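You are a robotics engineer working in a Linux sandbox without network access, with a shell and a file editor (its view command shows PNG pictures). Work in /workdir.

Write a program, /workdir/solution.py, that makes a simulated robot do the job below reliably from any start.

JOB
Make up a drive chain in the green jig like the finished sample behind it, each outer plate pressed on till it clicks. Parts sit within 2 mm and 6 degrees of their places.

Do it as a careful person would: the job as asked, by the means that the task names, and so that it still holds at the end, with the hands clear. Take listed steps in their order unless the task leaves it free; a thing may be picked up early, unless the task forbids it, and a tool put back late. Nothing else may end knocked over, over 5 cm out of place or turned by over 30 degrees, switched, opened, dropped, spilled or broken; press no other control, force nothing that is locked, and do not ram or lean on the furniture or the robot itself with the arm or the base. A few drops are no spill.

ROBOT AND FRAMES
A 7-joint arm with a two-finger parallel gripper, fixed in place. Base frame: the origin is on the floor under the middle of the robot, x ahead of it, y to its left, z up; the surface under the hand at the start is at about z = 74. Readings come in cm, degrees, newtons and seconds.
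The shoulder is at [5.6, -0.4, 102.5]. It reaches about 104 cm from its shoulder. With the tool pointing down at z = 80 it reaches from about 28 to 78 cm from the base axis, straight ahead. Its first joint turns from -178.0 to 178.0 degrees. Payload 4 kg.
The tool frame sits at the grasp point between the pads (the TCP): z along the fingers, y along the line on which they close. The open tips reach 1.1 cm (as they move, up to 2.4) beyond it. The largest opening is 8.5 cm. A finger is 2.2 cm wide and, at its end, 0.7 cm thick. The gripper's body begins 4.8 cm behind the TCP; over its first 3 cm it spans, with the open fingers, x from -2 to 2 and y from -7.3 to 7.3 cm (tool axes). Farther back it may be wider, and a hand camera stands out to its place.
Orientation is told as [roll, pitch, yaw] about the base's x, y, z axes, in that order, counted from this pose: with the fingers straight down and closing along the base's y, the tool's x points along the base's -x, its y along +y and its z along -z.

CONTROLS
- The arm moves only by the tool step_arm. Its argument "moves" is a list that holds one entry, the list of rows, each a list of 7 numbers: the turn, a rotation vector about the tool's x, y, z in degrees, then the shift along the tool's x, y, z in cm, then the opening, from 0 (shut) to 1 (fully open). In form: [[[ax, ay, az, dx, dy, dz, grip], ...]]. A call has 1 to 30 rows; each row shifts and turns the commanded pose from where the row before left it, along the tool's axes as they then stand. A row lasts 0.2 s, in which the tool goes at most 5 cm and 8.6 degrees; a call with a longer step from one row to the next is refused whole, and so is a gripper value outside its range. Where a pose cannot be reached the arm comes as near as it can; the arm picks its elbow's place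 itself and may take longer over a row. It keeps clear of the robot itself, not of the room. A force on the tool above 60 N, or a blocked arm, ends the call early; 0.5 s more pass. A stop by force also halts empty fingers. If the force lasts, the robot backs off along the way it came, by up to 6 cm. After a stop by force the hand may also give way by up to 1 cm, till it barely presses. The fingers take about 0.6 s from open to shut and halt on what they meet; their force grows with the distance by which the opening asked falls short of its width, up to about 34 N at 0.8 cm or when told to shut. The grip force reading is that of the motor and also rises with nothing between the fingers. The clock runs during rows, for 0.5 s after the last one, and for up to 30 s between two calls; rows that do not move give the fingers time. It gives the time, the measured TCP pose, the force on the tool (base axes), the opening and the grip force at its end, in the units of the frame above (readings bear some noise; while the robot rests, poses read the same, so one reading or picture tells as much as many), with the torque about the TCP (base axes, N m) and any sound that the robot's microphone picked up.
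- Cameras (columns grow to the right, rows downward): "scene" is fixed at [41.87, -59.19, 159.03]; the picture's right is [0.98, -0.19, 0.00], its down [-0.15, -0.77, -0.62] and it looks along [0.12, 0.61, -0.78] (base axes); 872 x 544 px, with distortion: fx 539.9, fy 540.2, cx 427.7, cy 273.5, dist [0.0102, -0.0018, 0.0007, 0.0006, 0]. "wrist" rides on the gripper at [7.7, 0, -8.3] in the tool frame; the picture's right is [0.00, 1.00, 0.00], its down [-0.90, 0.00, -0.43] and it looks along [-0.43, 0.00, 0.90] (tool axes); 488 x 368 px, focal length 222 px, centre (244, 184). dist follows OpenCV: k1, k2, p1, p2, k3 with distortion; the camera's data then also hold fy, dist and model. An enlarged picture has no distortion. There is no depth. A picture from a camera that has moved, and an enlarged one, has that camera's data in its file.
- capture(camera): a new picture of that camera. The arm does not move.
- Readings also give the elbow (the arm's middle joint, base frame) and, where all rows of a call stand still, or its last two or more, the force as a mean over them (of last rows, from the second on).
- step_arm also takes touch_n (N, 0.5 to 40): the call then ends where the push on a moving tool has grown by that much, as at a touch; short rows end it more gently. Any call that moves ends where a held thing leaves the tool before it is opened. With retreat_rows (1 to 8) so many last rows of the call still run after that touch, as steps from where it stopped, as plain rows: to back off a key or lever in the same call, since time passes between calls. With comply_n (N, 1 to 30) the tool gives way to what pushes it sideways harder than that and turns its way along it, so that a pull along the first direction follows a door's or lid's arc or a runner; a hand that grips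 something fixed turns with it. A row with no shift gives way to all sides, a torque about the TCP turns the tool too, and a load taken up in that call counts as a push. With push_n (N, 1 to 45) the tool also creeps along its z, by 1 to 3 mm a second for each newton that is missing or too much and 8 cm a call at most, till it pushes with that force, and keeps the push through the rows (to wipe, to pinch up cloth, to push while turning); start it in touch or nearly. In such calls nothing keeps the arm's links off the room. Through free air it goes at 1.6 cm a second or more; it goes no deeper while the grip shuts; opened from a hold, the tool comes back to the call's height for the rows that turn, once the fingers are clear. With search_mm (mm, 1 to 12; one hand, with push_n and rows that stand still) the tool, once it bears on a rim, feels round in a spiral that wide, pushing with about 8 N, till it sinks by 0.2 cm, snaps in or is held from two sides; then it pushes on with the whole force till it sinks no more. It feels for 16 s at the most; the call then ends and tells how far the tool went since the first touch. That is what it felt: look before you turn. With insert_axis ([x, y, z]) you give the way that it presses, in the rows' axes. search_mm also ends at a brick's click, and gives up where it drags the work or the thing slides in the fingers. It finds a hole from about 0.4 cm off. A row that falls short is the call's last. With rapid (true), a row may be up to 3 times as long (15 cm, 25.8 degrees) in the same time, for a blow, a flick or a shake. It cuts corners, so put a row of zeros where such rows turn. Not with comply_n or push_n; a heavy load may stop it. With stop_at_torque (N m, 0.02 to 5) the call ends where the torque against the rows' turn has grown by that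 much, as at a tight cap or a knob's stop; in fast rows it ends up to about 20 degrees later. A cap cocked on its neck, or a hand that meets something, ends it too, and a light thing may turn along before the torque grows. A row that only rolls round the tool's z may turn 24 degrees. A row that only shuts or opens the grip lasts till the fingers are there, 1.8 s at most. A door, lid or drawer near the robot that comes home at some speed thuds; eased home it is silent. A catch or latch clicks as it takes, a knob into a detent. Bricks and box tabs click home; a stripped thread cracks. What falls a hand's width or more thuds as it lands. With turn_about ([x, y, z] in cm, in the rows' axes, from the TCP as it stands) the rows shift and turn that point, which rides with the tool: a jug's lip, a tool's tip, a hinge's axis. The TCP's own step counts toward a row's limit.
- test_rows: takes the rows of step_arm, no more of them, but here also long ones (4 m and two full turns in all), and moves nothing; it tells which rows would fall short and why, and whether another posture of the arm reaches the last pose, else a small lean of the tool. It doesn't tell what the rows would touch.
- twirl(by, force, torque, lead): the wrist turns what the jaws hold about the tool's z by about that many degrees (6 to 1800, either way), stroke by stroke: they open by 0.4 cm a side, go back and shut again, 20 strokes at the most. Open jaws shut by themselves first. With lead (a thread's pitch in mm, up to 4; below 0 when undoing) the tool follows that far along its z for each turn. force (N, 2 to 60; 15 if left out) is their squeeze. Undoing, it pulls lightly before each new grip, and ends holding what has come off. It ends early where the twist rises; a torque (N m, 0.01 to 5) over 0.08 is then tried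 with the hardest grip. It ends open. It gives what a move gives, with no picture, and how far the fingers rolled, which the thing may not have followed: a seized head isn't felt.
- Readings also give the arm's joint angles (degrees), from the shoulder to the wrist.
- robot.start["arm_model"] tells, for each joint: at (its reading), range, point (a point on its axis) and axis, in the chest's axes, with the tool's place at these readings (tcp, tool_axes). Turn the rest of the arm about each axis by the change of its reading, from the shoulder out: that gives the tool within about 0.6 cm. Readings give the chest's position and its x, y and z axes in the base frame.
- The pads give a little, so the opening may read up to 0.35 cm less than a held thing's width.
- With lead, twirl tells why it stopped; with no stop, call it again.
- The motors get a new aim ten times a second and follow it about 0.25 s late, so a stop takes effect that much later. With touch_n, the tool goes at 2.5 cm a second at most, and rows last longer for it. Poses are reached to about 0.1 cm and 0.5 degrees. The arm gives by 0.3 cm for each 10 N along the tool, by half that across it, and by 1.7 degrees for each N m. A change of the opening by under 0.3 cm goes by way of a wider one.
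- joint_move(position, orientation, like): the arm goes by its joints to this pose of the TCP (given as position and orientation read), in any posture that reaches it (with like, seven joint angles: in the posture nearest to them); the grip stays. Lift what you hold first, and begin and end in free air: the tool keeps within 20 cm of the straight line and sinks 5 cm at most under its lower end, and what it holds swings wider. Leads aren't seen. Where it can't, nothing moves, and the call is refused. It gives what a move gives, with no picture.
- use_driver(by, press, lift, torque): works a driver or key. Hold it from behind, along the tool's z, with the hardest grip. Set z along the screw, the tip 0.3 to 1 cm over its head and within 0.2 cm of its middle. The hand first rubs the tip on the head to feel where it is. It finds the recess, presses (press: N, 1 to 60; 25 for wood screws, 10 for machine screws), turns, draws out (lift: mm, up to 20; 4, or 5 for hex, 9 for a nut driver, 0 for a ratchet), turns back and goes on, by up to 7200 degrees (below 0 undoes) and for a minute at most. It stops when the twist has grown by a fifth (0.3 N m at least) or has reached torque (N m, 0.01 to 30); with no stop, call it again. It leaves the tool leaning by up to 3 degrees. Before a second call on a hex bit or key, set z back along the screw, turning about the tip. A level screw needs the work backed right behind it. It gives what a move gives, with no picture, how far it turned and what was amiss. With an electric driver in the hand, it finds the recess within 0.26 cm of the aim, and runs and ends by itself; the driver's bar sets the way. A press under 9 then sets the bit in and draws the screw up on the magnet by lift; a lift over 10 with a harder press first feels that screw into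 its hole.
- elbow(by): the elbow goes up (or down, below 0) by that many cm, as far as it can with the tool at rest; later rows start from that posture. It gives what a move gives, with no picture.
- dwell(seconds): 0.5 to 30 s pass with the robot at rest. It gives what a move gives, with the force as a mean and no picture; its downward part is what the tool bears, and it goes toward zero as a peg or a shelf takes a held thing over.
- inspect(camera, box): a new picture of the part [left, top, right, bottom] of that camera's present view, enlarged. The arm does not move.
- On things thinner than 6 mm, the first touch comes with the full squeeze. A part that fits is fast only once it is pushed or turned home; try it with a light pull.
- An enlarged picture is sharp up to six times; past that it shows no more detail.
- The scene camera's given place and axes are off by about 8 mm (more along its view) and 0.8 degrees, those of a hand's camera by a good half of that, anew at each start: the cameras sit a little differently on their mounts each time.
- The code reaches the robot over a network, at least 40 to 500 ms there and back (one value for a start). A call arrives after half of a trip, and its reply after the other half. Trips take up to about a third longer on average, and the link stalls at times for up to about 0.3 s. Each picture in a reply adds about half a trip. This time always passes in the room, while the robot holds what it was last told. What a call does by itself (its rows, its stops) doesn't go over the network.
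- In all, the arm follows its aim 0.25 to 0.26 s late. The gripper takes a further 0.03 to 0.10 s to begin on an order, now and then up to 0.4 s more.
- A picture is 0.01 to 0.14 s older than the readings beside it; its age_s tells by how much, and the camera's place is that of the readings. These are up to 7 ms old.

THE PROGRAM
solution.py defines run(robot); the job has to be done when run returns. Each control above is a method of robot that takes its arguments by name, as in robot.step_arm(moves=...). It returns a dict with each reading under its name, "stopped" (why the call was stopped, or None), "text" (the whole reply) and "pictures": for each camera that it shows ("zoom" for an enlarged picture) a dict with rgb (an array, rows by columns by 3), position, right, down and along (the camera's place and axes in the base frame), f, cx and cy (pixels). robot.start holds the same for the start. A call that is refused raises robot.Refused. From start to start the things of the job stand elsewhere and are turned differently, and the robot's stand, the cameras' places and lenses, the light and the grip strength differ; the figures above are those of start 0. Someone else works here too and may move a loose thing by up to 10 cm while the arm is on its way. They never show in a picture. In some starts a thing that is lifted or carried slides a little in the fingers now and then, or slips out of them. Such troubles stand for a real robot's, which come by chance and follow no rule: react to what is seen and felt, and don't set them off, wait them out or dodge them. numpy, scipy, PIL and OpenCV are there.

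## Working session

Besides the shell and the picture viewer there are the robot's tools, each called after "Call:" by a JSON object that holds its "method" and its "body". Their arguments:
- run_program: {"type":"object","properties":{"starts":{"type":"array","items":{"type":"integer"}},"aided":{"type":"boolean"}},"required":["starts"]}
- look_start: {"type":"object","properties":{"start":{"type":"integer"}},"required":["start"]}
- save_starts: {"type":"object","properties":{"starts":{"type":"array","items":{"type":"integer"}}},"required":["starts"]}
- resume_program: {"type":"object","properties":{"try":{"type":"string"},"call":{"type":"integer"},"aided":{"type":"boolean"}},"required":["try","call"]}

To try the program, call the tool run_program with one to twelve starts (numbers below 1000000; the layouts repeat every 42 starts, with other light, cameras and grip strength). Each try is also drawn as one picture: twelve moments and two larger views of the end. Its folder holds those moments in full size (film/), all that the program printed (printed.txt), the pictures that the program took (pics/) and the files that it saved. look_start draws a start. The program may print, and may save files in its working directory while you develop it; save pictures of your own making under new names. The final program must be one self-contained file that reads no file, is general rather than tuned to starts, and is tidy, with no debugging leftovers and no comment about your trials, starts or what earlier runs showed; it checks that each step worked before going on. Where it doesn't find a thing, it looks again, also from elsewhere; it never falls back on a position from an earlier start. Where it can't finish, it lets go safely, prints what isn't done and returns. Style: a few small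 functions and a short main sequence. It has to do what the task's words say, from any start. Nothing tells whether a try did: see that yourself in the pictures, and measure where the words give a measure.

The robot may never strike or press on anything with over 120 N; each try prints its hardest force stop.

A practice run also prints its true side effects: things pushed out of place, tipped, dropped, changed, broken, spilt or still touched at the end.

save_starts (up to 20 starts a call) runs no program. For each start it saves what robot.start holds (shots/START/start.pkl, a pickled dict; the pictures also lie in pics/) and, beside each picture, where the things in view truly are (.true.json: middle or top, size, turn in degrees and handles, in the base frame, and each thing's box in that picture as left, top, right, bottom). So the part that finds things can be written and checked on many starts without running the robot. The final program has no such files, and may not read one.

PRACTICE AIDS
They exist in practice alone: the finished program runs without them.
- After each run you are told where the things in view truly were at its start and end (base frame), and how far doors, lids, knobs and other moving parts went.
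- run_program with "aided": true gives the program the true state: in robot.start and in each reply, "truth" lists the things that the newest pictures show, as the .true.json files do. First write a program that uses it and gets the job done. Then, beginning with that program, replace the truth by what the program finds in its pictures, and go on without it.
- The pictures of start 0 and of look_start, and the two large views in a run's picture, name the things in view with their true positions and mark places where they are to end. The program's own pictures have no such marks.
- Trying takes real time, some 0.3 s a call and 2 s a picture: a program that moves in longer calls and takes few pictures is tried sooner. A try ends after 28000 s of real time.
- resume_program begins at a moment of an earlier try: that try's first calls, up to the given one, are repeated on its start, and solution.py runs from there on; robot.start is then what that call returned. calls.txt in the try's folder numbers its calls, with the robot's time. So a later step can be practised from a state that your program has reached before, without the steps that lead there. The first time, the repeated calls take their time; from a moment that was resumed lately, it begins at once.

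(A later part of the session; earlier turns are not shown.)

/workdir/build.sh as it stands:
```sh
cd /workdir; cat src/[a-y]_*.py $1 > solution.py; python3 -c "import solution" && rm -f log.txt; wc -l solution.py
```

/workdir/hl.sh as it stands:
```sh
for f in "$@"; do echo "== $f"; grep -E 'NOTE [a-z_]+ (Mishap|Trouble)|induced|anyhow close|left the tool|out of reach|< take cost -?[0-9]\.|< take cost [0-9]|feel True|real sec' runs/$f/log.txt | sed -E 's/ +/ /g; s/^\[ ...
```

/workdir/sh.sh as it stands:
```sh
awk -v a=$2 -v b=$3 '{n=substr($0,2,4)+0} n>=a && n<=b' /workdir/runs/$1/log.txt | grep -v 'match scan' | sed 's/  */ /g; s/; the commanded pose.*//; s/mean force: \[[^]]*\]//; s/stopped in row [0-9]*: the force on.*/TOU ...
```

```bash
cd /workdir; sh hl.sh 018_start1 018_start33 018_start59 | grep -v ' [PR] ' | cut -c1-150
```

```text
== 018_start1
121 induced drop 0.25
167 < take cost 21.1 w 3.5 feel False lean 8/96
232 < take cost 4.1 w 3.5 feel False lean 16/61
294 < take cost 10.7 w 3.4 feel False lean 40/65
399 induced drop 0.1
573 induced drop 0.0
595 close O 0.53 tilt 1 jig [ 2.06 -5.73 1.32] TRUE d[-0. -0.04 -0.02] tilt 180
606 < take cost -18.6 w 1.5 feel True lean 0/0
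629 induced drop 0.25
661 close O 0.26 tilt 44 jig [ 6.7 -4.27 0.8 ] TRUE d[-0.06 -0. 0. ] tilt 134
817 close O 0.30 tilt 45 jig [ 6.7 -4.27 0.8 ] TRUE d[-0.06 -0.01 -0. ] tilt 134
823  met something on their way to the O
973 choose Trouble no O was found that the hand can get at
975 real seconds 5210 cpu 2548
== 018_start33
87 induced drop 0.5
120  shut beside the P
189 < take cost 1.3 w 0.6 feel False lean 5/5
279 induced drop 0.8
320 < take cost 22.6 w 3.8 feel False lean 8/97
386 < take cost 6.6 w 3.8 feel False lean 32/58
388 . 12 [46.25, 32.41, 84.7]  row 12: the held thing left the tool
429 < take cost 8.6 w 3.8 feel False lean 32/58
591 < take cost 23.1 w 1.8 feel False lean 20/20
700 induced drop 0.8
722 close O 0.59 tilt 0 jig [ 0.87 -4.84 0.06] TRUE d[-0.05 -0.01 0.04] tilt 0
737  shut beside the O
761 close O 0.55 tilt 1 jig [ 1.2 -5.14 0.09] TRUE d[ 0.05 -0.08 0.01] tilt 0
774  shut beside the O
797 close O 0.55 tilt 0 jig [ 1.51 -5.14 0.08] TRUE d[ 0.04 -0.07 0.02] tilt 0
811  shut beside the O
834 close O 0.57 tilt 0 jig [ 2.51 -5.16 0.05] TRUE d[-0.03 -0.07 0.05] tilt 0
847  shut beside the O
870 close O 0.57 tilt 1 jig [ 2.87 -5. 0.05] TRUE d[ 0.01 -0.02 0.05] tilt 0
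884  shut beside the O
907 close O 0.58 tilt 0 jig [ 3.37 -5.06 0.06] TRUE d[-0.03 -0.11 0.04] tilt 0
921  shut beside the O
946 close O 0.57 tilt 1 jig [ 3.51 -4.77 0.03] TRUE d[-0.03 -0.07 0.07] tilt 0
958  shut beside the O
982 close O 0.54 tilt 1 jig [ 3.52 -4.69 0.08] TRUE d[ 0. -0.06 0.02] tilt 0
995  shut beside the O
1019 close O 0.53 tilt 1 jig [ 3.38 -4.65 0.12] TRUE d[-0.05 -0.1 -0.02] tilt 0
1032  shut beside the O
1055 close O 0.52 tilt 0 jig [ 3.25 -4.72 0.06] TRUE d[ 0.03 -0.03 0.04] tilt 0
1068  shut beside the O
1092 close O 0.53 tilt 1 jig [ 3.55 -4.77 0.07] TRUE d[-0.02 -0.03 0.03] tilt 0
1105  shut beside the O
1130 close O 0.51 tilt 1 jig [ 3.45 -4.58 0.07] TRUE d[-0.01 -0.03 0.03] tilt 0
1130 fit Trouble the next O could not be fitted
1133 real seconds 3366 cpu 854
== 018_start59
85 induced drop 0.5
131 < take cost 11.7 w 3.5 feel False lean 40/65
152  shut beside the P
243 < take cost 10.0 w 0.6 feel False lean 40/40
289 < take cost 2.5 w 0.6 feel False lean 10/10
374 . 29 [74.74, -1.65, 84.59]  row 12: the held thing left the tool
453 induced drop 0.8
497 < take cost 6.8 w 1.9 feel False lean 12/29
647 induced drop 0.1
679 close O 0.23 tilt 89 jig [ 0.29 -5.78 1.95] TRUE d[-0. 0.09 0.05] tilt 90
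692 close O 0.23 tilt 90 jig [ 0.27 -5.79 1.92] TRUE d[0.01 0.06 0.08] tilt 90
854 choose Trouble no O was found that the hand can get at
856 real seconds 4682 cpu 1957
```

```bash
cd /workdir; sh hl.sh 018_start8 018_start47 018_start26 | grep -v ' [PR] ' | cut -c1-150
```

```text
== 018_start8
84 < take cost 3.8 w 0.6 feel False lean 15/15
155 induced drop 0.8
200 < take cost 16.1 w 3.5 feel False lean 24/81
250 . 2 [60.94, 34.94, 83.66] F [0.2, -0.5, -1.4] w 8.51 j7 48/42/-120 out of reach, approached as far as the arm can: row 2 (row 
259 < take cost 11.5 w 3.4 feel False lean 40/65
323 . 2 [57.23, 42.75, 82.88]  row 2: the held thing left the tool
352 . 15 [65.53, 11.91, 84.57]  row 12: the held thing left the tool
408 induced drop 0.0
502 < take cost 3.8 w 1.8 feel False lean 15/15
546 < take cost 6.3 w 1.8 feel False lean 25/25
618 induced drop 0.25
644 close O 0.63 tilt 2 jig [-9.07 -5.22 0.1 ] TRUE d[-0. 0.02 0. ] tilt 180
658  shut beside the O
683 close O 0.63 tilt 1 jig [-8.75 -5.55 0.1 ] TRUE d[ 0.03 0.04 -0. ] tilt 180
696 < take cost -18.9 w 1.5 feel True lean 0/0
771 induced drop 0.1
809 close O 0.51 tilt 18 jig [10.68 -8.87 0.38] TRUE d[-0.06 -0.03 0.02] tilt 20
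820  shut beside the O
845 close O 0.52 tilt 1 jig [11.33 -9.68 0.53] TRUE d[-0.04 0.02 -0.03] tilt 0
880 . 1 [60.36, -4.46, 77.14]  row 1: the held thing left the tool
880 < take cost 14.8 w 3.4 feel True lean 8/8
881 . 3 [60.72, -4.62, 79.28]  row 3: the held thing left the tool
910 close O 0.53 tilt 1 jig [11.85 -9.69 0.5 ] TRUE d[-0.04 0.05 0. ] tilt 0
924 . 2 [60.26, -4.87, 76.92]  row 2: the held thing left the tool
925 < take cost 14.8 w 3.4 feel True lean 8/8
952 close O 0.54 tilt 0 jig [ 12.72 -10.61 0.49] TRUE d[-0.02 0.02 0.01] tilt 0
1102 choose Trouble no O was found that the hand can get at
1104 real seconds 5046 cpu 2004
== 018_start47
104 < take cost 2.5 w 0.6 feel False lean 10/10
109 induced drop 0.5
154 < take cost 1.9 w 0.7 feel False lean 0/9
319 induced drop 0.1
465 induced drop 0.5
486 close O 0.62 tilt 1 jig [-3.57 -6.26 0.11] TRUE d[-0.08 0.03 -0.01] tilt 180
500 . 1 [62.78, 15.6, 78.96]  row 1: the held thing left the tool
500 < take cost 3.6 w 1.5 feel True lean 0/0
501 . 2 [62.85, 15.6, 79.03]  row 1: the held thing left the tool
522 close O 0.64 tilt 1 jig [-3.36 -6.23 0.07] TRUE d[-0.01 0.05 0.03] tilt 180
537 . 1 [62.85, 15.34, 77.9]  row 1: the held thing left the tool
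537 < take cost -19.0 w 1.5 feel True lean 0/0
564 close O 0.62 tilt 1 jig [-3.4 -6.2 0.1] TRUE d[-0.03 -0. 0. ] tilt 180
583 < take cost -18.9 w 1.5 feel True lean 0/0
635 induced drop 0.0
662 close O 0.61 tilt 11 jig [ 12.12 -12.32 0.32] TRUE d[-0.01 0.02 0.08] tilt 9
670  met something on their way to the O
696 close O 0.56 tilt 12 jig [ 12.12 -12.34 0.33] TRUE d[ 0.01 0.02 -0.03] tilt 9
716  shut beside the O
742 close O 0.60 tilt 1 jig [ 12.87 -12.73 0.09] TRUE d[-0.09 -0.03 0.01] tilt 0
760  shut beside the O
787 close O 0.63 tilt 1 jig [ 13. -12.74 0.09] TRUE d[-0.08 -0.01 0.01] tilt 0
800 . 1 [56.57, -1.07, 78.1]  row 1: the held thing left the tool
800 < take cost 2.5 w 1.5 feel True lean 0/0
827 close O 0.57 tilt 0 jig [ 13.32 -12.67 0.1 ] TRUE d[-0.05 0.02 -0. ] tilt 0
839 . 3 [56.43, -1.43, 76.64]  row 3: the held thing left the tool
840 . 1 [56.46, -1.49, 78.63]  row 1: the held thing left the tool
840 < take cost 3.6 w 1.5 feel True lean 0/0
867 close O 0.61 tilt 0 jig [ 13.45 -12.73 0.08] TRUE d[ 0. -0.05 0.02] tilt 0
880 . 2 [56.35, -1.31, 76.63]  row 2: the held thing left the tool
881 < take cost 3.6 w 1.5 feel True lean 0/0
910 close O 0.61 tilt 1 jig [ 13.65 -12.67 0.03] TRUE d[-0.05 -0.05 0.07] tilt 0
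924 . 1 [56.34, -1.73, 78.28]  row 1: the held thing left the tool
924 < take cost 3.6 w 1.5 feel True lean 0/0
952 close O 0.62 tilt 0 jig [ 13.72 -12.65 0.1 ] TRUE d[-0.07 0.02 -0. ] tilt 0
964 . 1 [56.37, -1.67, 78.26]  row 1: the held thing left the tool
964 < take cost 3.6 w 1.5 feel True lean 0/0
993 close O 0.59 tilt 2 jig [ 14.32 -12.7 0.09] TRUE d[-0.02 0.01 0.01] tilt 0
1007  shut beside the O
1035 close O 0.63 tilt 1 jig [ 14.3 -13.18 0.1 ] TRUE d[-0.05 -0. 0. ] tilt 0
1047 < take cost -18.9 w 1.5 feel True lean 0/0
1059  the O is not where it was seen
1080 close O 0.57 tilt 2 jig [-14.74 -9.43 1.32] TRUE d[-0.01 -0.04 -0.02] tilt 0
1104 real seconds 2589 cpu 481
== 018_start26
88 induced drop 0.5
313 induced drop 0.1
345  shut beside the R
450 induced drop 0.25
476 close O 0.67 tilt 2 jig [ 5.29 -5.36 0.08] TRUE d[-0.05 0.02 0.02] tilt 180
489 < take cost 1.0 w 1.5 feel True lean 0/0
542 induced drop 0.0
578 close O 0.43 tilt 90 jig [29.3 -7.82 0.7 ] TRUE d[-0.07 0.03 0.1 ] tilt 90
588 < take cost 9.5 w 3.5 feel False lean 32/58
617 . 1 [44.99, -2.66, 77.87]  row 1: the held thing left the tool
617 < take cost -18.5 w 1.5 feel True lean 0/0
645 close O 0.62 tilt 2 jig [ 9.44 -18.7 0.1 ] TRUE d[-0. 0.06 -0. ] tilt 180
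658 < take cost -18.5 w 1.5 feel True lean 0/0
678 < take cost -18.8 w 1.5 feel True lean 0/0
688 real seconds 1808 cpu 330
```

```bash
cd /workdir; sh sh.sh 018_start47 487 502 190; sh sh.sh 018_start47 528 538 190; sh sh.sh 018_start47 572 584 190;  sh sh.sh 018_start47 830 841 190; sh sh.sh 018_start33 722 738 190; cat exp_flat.py
```

```text
[ 487 700.5] . 1 [62.79, 15.62, 84.55] F [1.2, -0.6, -0.7] w 8.53 j7 16/2/-14 
[ 488 701.3] . 1 [62.76, 15.66, 84.45] F [0.0, -1.4, 0.1] w 8.53 j7 15/0/-9 
[ 489 702.1] . 1 [62.88, 15.5, 84.54] F [0.6, 0.2, 0.4] w 8.53 j7 15/0/-9 
[ 490 703.3] . 1 [62.87, 15.48, 84.45] F [0.0, 0.3, -1.2] w 3.35 j7 15/0/-9 
[ 491 703.3] match take outer plate 1.06 off [ 0.01 -0. 0. -0.16 0. 0. ] at [ 62.77 15.56 74. -143.92] TRUE d[-0.07 0.04 -0.02] yaw -144.0 tilt 180 z [74.0, 74.2]
[ 492 704.9] . 2 [62.75, 15.43, 79.04] F [0.6, -0.3, 0.0] w 3.35 j7 15/0/-9 
[ 493 705.6] . 1 {'comply_n': 25} [62.79, 15.58, 79.08] F [-0.6, 0.5, 0.2] w 3.35 j7 15/0/-9 
[ 494 707.4] . 6 {'touch_n': 6} [62.84, 15.66, 76.47] F [-0.1, -0.2, 0.4] w 3.35 j7 15/0/-9 
[ 495 708.1] . 1 {'comply_n': 25} [62.75, 15.6, 76.49] F [-0.1, 0.3, 0.2] w 3.35 j7 15/0/-9 
[ 496 709.6] . 5 {'touch_n': 2} [62.78, 15.55, 76.33] F [0.0, -0.5, -0.8] w 3.35 j7 15/0/-9 TOUCH
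[ 497 710.3] . 1 [62.79, 15.55, 76.31] F [-3.3, -1.0, 11.5] w 3.39 j7 15/0/-9 
[ 498 711.5] . 1 [62.93, 15.46, 76.44] F [-0.2, -1.5, 12.5] w 1.56 j7 15/0/-10 
[ 499 712.7] . 3 [62.77, 15.54, 76.55] F [0.5, 0.0, 1.0] w 1.56 j7 15/0/-9 
[ 500 713.9] . 1 [62.78, 15.6, 78.96] F [0.5, 0.5, 0.2] w 0.0 j7 15/0/-9 stopped in row 1: the held thing left the tool
[ 500 713.9] < take cost 3.6 w 1.5 feel True lean 0/0 held [ -0.02 -0.01 2.31 149.72 0.05 -179.91]
[ 500 713.9] > set_down outer plate
[ 500 713.9] NOTE set_down Mishap a part slipped out of the fingers
[ 500 713.9] > hunt outer plate
[ 500 713.9] > scan
[ 501 715.0] . 2 [62.85, 15.6, 79.03] F [0.5, 0.3, 1.0] w 0.0 j7 15/0/-9 stopped in row 1: the held thing left the tool
[ 502 716.3] . 1 [62.8, 15.59, 78.92] F [0.3, 0.4, 0.0] w 8.51 j7 15/0/-9 

[ 528 758.0] . 2 [62.89, 15.2, 78.75] F [-0.3, 0.1, 1.1] w 2.45 j7 15/0/-8 
[ 529 758.8] . 1 {'comply_n': 25} [62.79, 15.27, 79.05] F [0.0, 0.6, 0.1] w 2.45 j7 15/0/-8 
[ 530 759.5] . 1 {'comply_n': 25} [62.88, 15.42, 79.05] F [-0.1, -0.4, -0.1] w 2.45 j7 15/0/-8 
[ 531 760.3] . 1 {'comply_n': 25} [62.75, 15.39, 79.07] F [-0.1, 0.7, -0.3] w 2.45 j7 15/0/-8 
[ 532 762.0] . 6 {'touch_n': 6} [62.86, 15.33, 76.47] F [0.5, 0.7, -0.6] w 2.45 j7 15/0/-8 
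[ 533 763.4] . 6 {'touch_n': 2} [62.87, 15.3, 76.4] F [-1.1, -0.7, 0.5] w 2.45 j7 15/0/-8 TOUCH
[ 534 764.1] . 1 [62.87, 15.32, 76.38] F [-4.4, -1.4, 12.7] w 2.45 j7 15/0/-8 
[ 535 765.1] . 1 [63.02, 15.45, 76.48] F [-2.8, 0.8, 12.9] w 1.54 j7 15/0/-8 
[ 536 766.1] . 2 [62.91, 15.29, 76.63] F [-0.1, -1.1, 2.4] w 0.0 j7 15/0/-8 
[ 537 767.0] . 1 [62.85, 15.34, 77.9] F [0.7, 0.8, 1.6] w 0.0 j7 15/0/-8 stopped in row 1: the held thing left the tool
[ 537 767.0] < take cost -19.0 w 1.5 feel True lean 0/0 held [ -0.06 0. 2.38 180. 0. 180. ]
[ 537 767.0] > seat outer plate outer plate
[ 537 767.0] NOTE seat Mishap a part slipped out of the fingers
[ 537 767.0] > hunt outer plate
[ 537 767.0] > scan
[ 538 768.2] . 3 [62.58, 15.33, 84.13] F [-0.9, 0.3, -1.3] w 0.0 j7 15/0/-8 

[ 572 823.0] . 1 {'comply_n': 25} [62.96, 15.4, 79.09] F [0.4, -0.7, -0.2] w 2.43 j7 17/3/-15 
[ 573 823.8] . 1 {'comply_n': 25} [62.75, 15.44, 79.07] F [0.9, 0.2, 0.1] w 2.43 j7 17/3/-15 
[ 574 824.5] . 1 {'comply_n': 25} [62.96, 15.36, 78.99] F [0.8, 0.4, -0.3] w 2.43 j7 16/3/-15 
[ 575 825.3] . 1 {'comply_n': 25} [62.74, 15.37, 79.12] F [-0.7, 0.0, 0.2] w 2.43 j7 17/4/-15 
[ 576 827.1] . 6 {'touch_n': 6} [62.78, 15.42, 76.39] F [0.4, -0.8, 0.7] w 2.43 j7 17/3/-15 
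[ 577 827.8] . 1 {'comply_n': 25} [62.93, 15.34, 76.53] F [0.4, 0.5, 0.3] w 2.43 j7 16/3/-15 
[ 578 828.6] . 1 {'comply_n': 25} [62.8, 15.44, 76.39] F [0.7, -0.6, 0.8] w 2.43 j7 17/3/-15 
[ 579 829.6] . 5 {'touch_n': 2} [62.77, 15.44, 76.39] F [0.0, -0.4, 0.0] w 2.43 j7 17/3/-15 TOUCH
[ 580 830.4] . 1 [62.78, 15.46, 76.38] F [-6.1, -1.5, 13.8] w 2.48 j7 17/3/-15 
[ 581 831.5] . 1 [62.95, 15.35, 76.42] F [-3.7, -2.1, 13.5] w 1.58 j7 17/3/-15 
[ 582 832.7] . 3 [62.83, 15.44, 76.68] F [0.2, -0.2, 0.4] w 1.58 j7 17/3/-15 
[ 583 833.5] . 1 [62.83, 15.48, 79.18] F [0.1, -0.2, -0.9] w 1.58 j7 17/3/-15 
[ 583 833.5] < take cost -18.9 w 1.5 feel True lean 0/0 held [ 0.07 0. 2.38 180. 0. 180. ]
[ 583 833.5] > seat outer plate outer plate
[ 584 834.6] . 2 [62.94, 15.4, 84.48] F [1.0, -0.3, 0.6] w 1.58 j7 17/3/-15 

[ 830 1211.0] . 1 [56.34, -1.29, 84.39] F [-0.2, -0.1, -0.7] w 8.52 j7 9/16/10 
[ 831 1212.2] . 1 [56.39, -1.29, 84.47] F [0.3, -0.1, 0.3] w 4.15 j7 8/16/11 
[ 832 1212.2] match take outer plate 1.02 off [-0.01 -0.02 0. -0.1 0. 0. ] at [ 56.37 -1.32 74. 117.69] TRUE d[-0.07 0.02 -0.02] yaw -62.0 tilt 0 z [74.0, 74.2]
[ 833 1213.9] . 2 [56.38, -1.4, 78.99] F [0.4, 0.2, -0.1] w 4.15 j7 8/15/11 
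[ 834 1214.7] . 1 {'comply_n': 25} [56.32, -1.34, 79.01] F [-1.2, -0.6, -0.4] w 4.15 j7 8/15/12 
[ 835 1216.4] . 6 {'touch_n': 6} [56.36, -1.34, 76.37] F [0.1, -0.3, -0.2] w 4.15 j7 7/14/12 
[ 836 1217.8] . 5 {'touch_n': 2} [56.37, -1.29, 76.23] F [0.4, 0.9, 1.1] w 4.15 j7 7/14/12 TOUCH
[ 837 1219.1] . 1 [56.48, -1.36, 76.12] F [-1.5, -3.4, 8.6] w 4.83 j7 7/14/12 
[ 838 1220.2] . 1 [56.65, -1.33, 76.36] F [-3.9, 1.0, 17.2] w 3.16 j7 7/14/12 
[ 839 1221.9] . 3 [56.43, -1.43, 76.64] F [0.0, 0.7, 0.2] w 0.0 j7 7/14/12 stopped in row 3: the held thing left the tool
[ 840 1222.8] . 1 [56.46, -1.49, 78.63] F [0.1, 1.1, 1.0] w 0.0 j7 7/14/12 stopped in row 1: the held thing left the tool
[ 840 1222.8] < take cost 3.6 w 1.5 feel True lean 0/0 held [ -0.12 -0.03 2.12 -120.09 0.1 -179.83]
[ 840 1222.8] > set_down outer plate
[ 840 1222.8] NOTE set_down Mishap a part slipped out of the fingers
[ 840 1222.8] > hunt outer plate
[ 840 1222.8] > scan
[ 841 1223.9] . 2 [56.48, -1.45, 84.7] F [0.9, 0.7, -0.8] w 0.0 j7 8/16/10 

[ 722 1253.9] anyhow close outer plate 0.59 tilt 0 jig [ 0.87 -4.84 0.06] TRUE d[-0.05 -0.01 0.04] yaw 66.0 tilt 0 z [74.0, 74.2]
[ 722 1253.9] > try_fitting outer plate
[ 722 1253.9] > choose outer plate
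[ 722 1253.9] > take outer plate
[ 723 1264.0] . 1 [59.16, 26.25, 84.48] F [-0.4, -0.3, -0.1] w 8.48 j7 18/-17/-36 
[ 724 1269.2] . 23 [60.29, 25.99, 84.4] F [0.1, -0.2, -0.2] w 8.48 j7 5/-55/126 
[ 725 1270.1] . 1 [60.38, 26.04, 84.52] F [0.5, -0.4, 0.2] w 8.48 j7 5/-54/126 
[ 726 1271.3] . 1 [60.38, 26.04, 84.52] F [-0.2, -0.2, 0.1] w 4.32 j7 5/-54/126 
[ 727 1271.3] match take outer plate 1.09 off [0.02 0.06 0. 0.04 0. 0. ] at [59.11 26.25 74. 65.9 ] TRUE d[-0.01 -0.05 -0.02] yaw 66.0 tilt 0 z [74.0, 74.2]
[ 728 1273.2] . 2 [59.37, 26.18, 79.12] F [0.5, 1.1, 0.3] w 4.32 j7 4/-53/124 
[ 729 1275.1] . 6 {'touch_n': 6} [59.06, 26.35, 76.67] F [-0.7, 0.1, -0.1] w 4.32 j7 4/-53/122 
[ 730 1276.1] . 1 {'comply_n': 25} [59.02, 26.23, 76.55] F [0.9, 0.2, 1.2] w 4.32 j7 4/-53/122 
[ 731 1276.9] . 1 {'comply_n': 25} [58.9, 26.32, 76.62] F [-0.7, -0.4, 0.4] w 4.32 j7 4/-53/123 
[ 732 1277.8] . 1 {'comply_n': 25} [58.98, 26.3, 76.63] F [-0.2, -0.1, 0.3] w 4.32 j7 4/-53/123 
[ 733 1279.4] . 6 {'touch_n': 2} [59.0, 26.3, 76.47] F [0.5, 0.6, 0.3] w 4.38 j7 4/-53/123 TOUCH
[ 734 1280.2] . 1 [59.01, 26.32, 76.45] F [-1.9, -2.2, 11.0] w 4.39 j7 4/-53/123 
[ 735 1281.7] . 1 [59.34, 26.6, 76.74] F [1.8, 1.8, 13.1] w 0.01 j7 4/-53/123 
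[ 736 1283.5] . 1 [59.39, 26.58, 76.78] F [0.3, -0.8, 2.1] w 1.0 j7 4/-53/123 
[ 737 1284.7] . 3 [59.45, 26.14, 78.6] F [-0.2, -1.1, -0.1] w 1.0 j7 4/-53/124 
[ 737 1284.7] NOTE take Mishap the fingers shut beside the outer plate
[ 737 1284.7] > hunt outer plate
[ 737 1284.7] > scan
[ 738 1285.8] . 2 [59.59, 26.23, 84.42] F [0.4, -0.4, -0.6] w 1.0 j7 5/-54/125 


def _run(robot):
    arm = Arm(robot); arm.unwind()
    bench = Bench(arm, calibrate(arm, find_jig(arm))); bench.scan(-11, -2); bench.scan(11, -2)
    bench.first_seen = list(bench.loose); slot = slots(bench.jig)[12]
    part, grasp = choose(bench, slot); held = take(bench, part, grasp)
    tool = free_spot(bench, held); carry(arm, shift(z=1.2) @ tool); arm.move(shift(z=-0.7) @ tool, step=0.2, touch_n=3); release(arm)
    pose = tool @ held.pose; pose[2, 3] = TABLE_Z; pose = shift(*pose[:3, 3]) @ turn(heading(pose[:2, 0])); res = {}
    ways = [(0, 0), (10, 0), (20, 0), (0, 0.35), (10, 0.35), (5, 0.2)]
    for i in range(48):
        load, squeeze = ways[i % 6]; ends = i // 6 % 2; w = 3.45 if ends else 1.54
        def toolof(p): return min((p @ turn(s + 90 * ends) @ DOWN @ shift(z=-TIP - 0.04) for s in (0, 180)), key=lambda t: abs(arm.turns_to(t)[1]))
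        arm.move(toolof(pose) @ shift(z=-7)); arm.grip(w + 0.9)
        like, pose = recognise([arm.look(pose)], OUTER_PLATE, pose, (1.8, 1.8, 0, 60, 0, 0))
        if like < 0.65: _log('NOTE lost'); break
        t = toolof(pose); arm.move(t @ shift(z=-1.5)); arm.settle(t @ shift(z=-1.5))
        arm.move(t @ shift(z=0.5), step=0.2, touch_n=2); z0 = arm.pose[2, 3]
        if load: arm.play([[0, 0, 0, 0, 0, 0.03 * load]])
        f0 = arm.reply['force'][2]
        arm.grip(w - squeeze if squeeze else 0); z1, f1, w1, g1 = arm.pose[2, 3], arm.reply['force'][2], arm.reply['grip_width'], arm.reply['grip_force']
        arm.move(shift(z=1) @ arm.pose, step=0.5); w2 = arm.reply['grip_width']; arm.grip(0); arm.move(shift(z=1) @ arm.pose); arm.play([np.zeros(6)] * 5); w3 = arm.reply['grip_width']
        _log('NOTE flat', load, squeeze, ends, f'z {z0:.2f} {z1:.2f} F {f0} {f1} w {w1} {w2} {w3} g {g1}')
        res.setdefault((load, squeeze), []).append(int(w3 > 1))
        if w3 > 1: arm.move(t @ shift(z=0.3), step=0.3, touch_n=2); arm.grip(w + 0.9)
    print(res); withdraw(arm)
```

```bash
cd /workdir; grep -h 'NOTE flat' runs/017_start33/log.txt | sed 's/.*NOTE flat //' | sort -k1,1n -k2,2n -k3,3n; grep -h ' w 1.5[0-9] ' runs/018_start47/log.txt | wc -l; cat runs/018_start47/calls.txt | sed -n 498,502p | cut -c1-300; grep -h "grip_force\|grip force" runs/018_start47/* 2>/dev/null | head -3
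```

```text
0 0 0 z 76.38 76.54 F 0.3 3.3 w 1.5 0.0 0.0 g 39.4
0 0 0 z 76.38 76.61 F 0.5 4.5 w 0.02 0.02 0.02 g 29.9
0 0 0 z 76.40 76.42 F 1.0 1.1 w 1.57 1.57 1.57 g 39.5
0 0 0 z 76.40 76.62 F -0.2 3.8 w 0.01 0.01 0.01 g 29.9
0 0 1 z 76.20 76.33 F 0.6 2.7 w 3.44 3.44 3.44 g 40.0
0 0 1 z 76.20 76.34 F 1.6 2.7 w 3.44 3.44 3.44 g 37.8
0 0 1 z 76.20 76.35 F 0.2 2.3 w 3.44 3.44 3.44 g 39.6
0 0 1 z 76.22 76.60 F 0.3 6.4 w 0.0 0.0 0.0 g 30.1
0 0.35 0 z 76.38 76.44 F -0.3 1.7 w 1.58 1.58 1.58 g 18.9
0 0.35 0 z 76.38 76.45 F -0.1 2.7 w 1.57 1.57 1.57 g 18.9
0 0.35 0 z 76.39 76.43 F 0.5 2.9 w 1.58 1.58 1.58 g 19.6
0 0.35 0 z 76.41 76.42 F 0.3 0.3 w 1.54 1.54 1.54 g 20.3
0 0.35 1 z 76.19 76.59 F 0.8 6.0 w 3.0 3.17 0.02 g 2.4
0 0.35 1 z 76.20 76.33 F 0.6 2.3 w 3.42 3.05 0.0 g 11.1
0 0.35 1 z 76.22 76.33 F -0.1 2.2 w 3.45 3.06 0.0 g 11.2
0 0.35 1 z 76.22 76.34 F 0.1 2.9 w 3.48 3.09 0.0 g 11.1
5 0.2 0 z 76.39 76.40 F 2.8 4.0 w 1.57 1.57 1.57 g 13.4
5 0.2 0 z 76.39 76.43 F 4.3 3.8 w 1.56 1.56 1.56 g 13.0
5 0.2 0 z 76.40 76.45 F 3.2 4.6 w 1.52 1.52 0.01 g 12.1
5 0.2 0 z 76.41 76.43 F 3.2 3.3 w 1.53 1.53 1.53 g 12.0
5 0.2 1 z 76.20 76.30 F 2.7 5.6 w 3.43 3.43 0.01 g 5.3
5 0.2 1 z 76.20 76.34 F 3.7 6.0 w 3.44 3.16 0.05 g 7.1
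5 0.2 1 z 76.22 76.30 F 2.0 3.9 w 3.43 3.21 0.0 g 5.5
5 0.2 1 z 76.22 76.33 F 2.3 5.7 w 3.44 3.24 0.0 g 4.6
10 0 0 z 76.39 76.41 F 4.9 5.4 w 1.55 1.55 1.55 g 39.9
10 0 0 z 76.39 76.41 F 5.2 5.5 w 1.53 1.53 1.53 g 39.6
10 0 0 z 76.39 76.43 F 4.7 5.8 w 1.57 1.57 1.57 g 39.6
10 0 0 z 76.39 76.43 F 5.2 5.7 w 1.53 1.53 1.53 g 39.2
10 0 1 z 76.19 76.31 F 4.5 8.8 w 3.43 3.43 3.43 g 39.7
10 0 1 z 76.19 76.61 F 4.4 11.5 w 0.0 0.0 0.0 g 29.8
10 0 1 z 76.20 76.32 F 4.8 6.2 w 3.44 3.44 3.44 g 33.6
10 0 1 z 76.23 76.63 F 4.3 11.3 w 0.01 0.01 0.01 g 30.1
10 0.35 0 z 76.37 76.43 F 5.0 5.6 w 1.55 1.36 0.0 g 19.0
10 0.35 0 z 76.38 76.41 F 5.3 5.5 w 1.56 1.56 1.56 g 19.5
10 0.35 0 z 76.39 76.45 F 4.7 5.1 w 1.58 1.58 1.58 g 20.0
10 0.35 0 z 76.40 76.42 F 4.7 6.1 w 1.54 1.54 1.54 g 19.5
10 0.35 1 z 76.19 76.33 F 5.1 8.5 w 3.45 3.03 0.0 g 12.1
10 0.35 1 z 76.19 76.34 F 5.2 6.1 w 3.45 3.45 0.0 g 12.7
10 0.35 1 z 76.21 76.32 F 5.5 7.1 w 3.45 3.45 0.01 g 13.9
10 0.35 1 z 76.21 76.33 F 5.3 6.3 w 3.44 3.01 0.01 g 11.0
20 0 0 z 76.38 76.42 F 10.8 9.9 w 1.54 1.54 1.54 g 39.9
20 0 0 z 76.39 76.41 F 8.8 11.2 w 1.56 1.56 1.56 g 40.1
20 0 0 z 76.40 76.42 F 7.9 9.8 w 1.55 1.55 1.55 g 39.8
20 0 0 z 76.40 76.43 F 9.5 10.5 w 1.59 1.59 1.59 g 40.1
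20 0 1 z 76.19 76.32 F 8.2 11.4 w 3.44 3.44 3.44 g 39.7
20 0 1 z 76.19 76.33 F 9.2 11.3 w 3.42 3.42 3.42 g 39.2
20 0 1 z 76.20 76.33 F 8.2 10.7 w 3.45 3.45 3.45 g 39.6
20 0 1 z 76.20 76.34 F 9.8 13.6 w 3.44 3.44 3.44 g 40.1
67
498 711.5 s step_arm
499 712.7 s step_arm
500 713.9 s step_arm
501 715.0 s step_arm
502 716.3 s step_arm
```

```bash
cd /workdir; python3 - <<'E'
import glob,re
for f in sorted(glob.glob('runs/*/log.txt')):
    L=open(f).read().split('\n'); kind=None; ind=False; cost=None; n=0; out=[]; t0=0; seen=False
    for l in L:
        m=re.search(r'> take (\w+)',l)
        if m: kind=m.group(1); ind=False; seen=False; n+=1; cost=''
        if '< take' in l: cost=re.sub(r' held.*','',l.split('< take')[1])[:42]; t0=float(l[6:12])
        if 'induced' in l: ind=True
        if 'left the tool' in l and not seen and 'feel True' not in (cost or '') and cost:
            seen=True; out.append(f"#{n} {kind}{cost} dt {float(l[6:12])-t0:.1f} {re.search(r'row [0-9]+',l).group(0)}")
    if out: print(f[5:-8],n,out)
print(len([f for f in glob.glob('runs/*/log.txt') if open(f).read().count('> take')>=14]))
E
```

```text
012_start8 22 ['#12 roller cost 24.0 dt 1.0 row 2', '#14 roller cost 0.0 dt 1.0 row 2']
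013_start59 13 ['#12 roller cost 0.1 dt 2.5 row 1']
013_start64 21 ['#5 pin cost 0.4 dt 2.0 row 2', '#7 pin cost 0.3 dt 3.3 row 8']
015_start19 13 ['#12 pin cost 1.3 dt 3.3 row 5']
015_start26 13 ['#10 pin cost 0.2 dt 1.2 row 2', '#11 roller cost 0.3 dt 1.2 row 2', '#13 roller cost 0.3 dt 2.3 row 3']
016_start19 31 ['#3 pin cost -19.7 w 0.6 feel False lean 0/0 dt 2.2 row 2', '#9 pin cost 3.8 w 0.6 feel False lean 15/15 dt 1.1 row 1']
016_start26 30 ['#9 roller cost -19.6 w 1.8 feel False lean 0/0 dt 2.4 row 1']
016_start5 27 ['#15 roller cost -20.0 w 1.8 feel False lean 0/0 dt 3.5 row 9']
016_start59 24 ['#10 roller cost -19.8 w 1.8 feel False lean 0/0 dt 3.8 row 7']
017_start33 1 ['#1 outer cost -19.7 w 1.5 feel False lean 0/0 dt 18.6 row 2']
018_start33 33 ['#11 roller cost 6.6 w 3.8 feel False lean 32/58 dt 4.6 row 12']
018_start59 24 ['#13 roller cost -17.0 w 1.8 feel False lean 10/10 dt 4.8 row 12']
018_start8 30 ['#9 pin cost -19.6 w 0.6 feel False lean 0/0 dt 1.1 row 2', '#10 pin cost -19.6 w 0.6 feel False lean 0/0 dt 4.1 row 12']
35
```

```bash
cd /workdir; sh build.sh harness.py
```

```text
1051 solution.py
```

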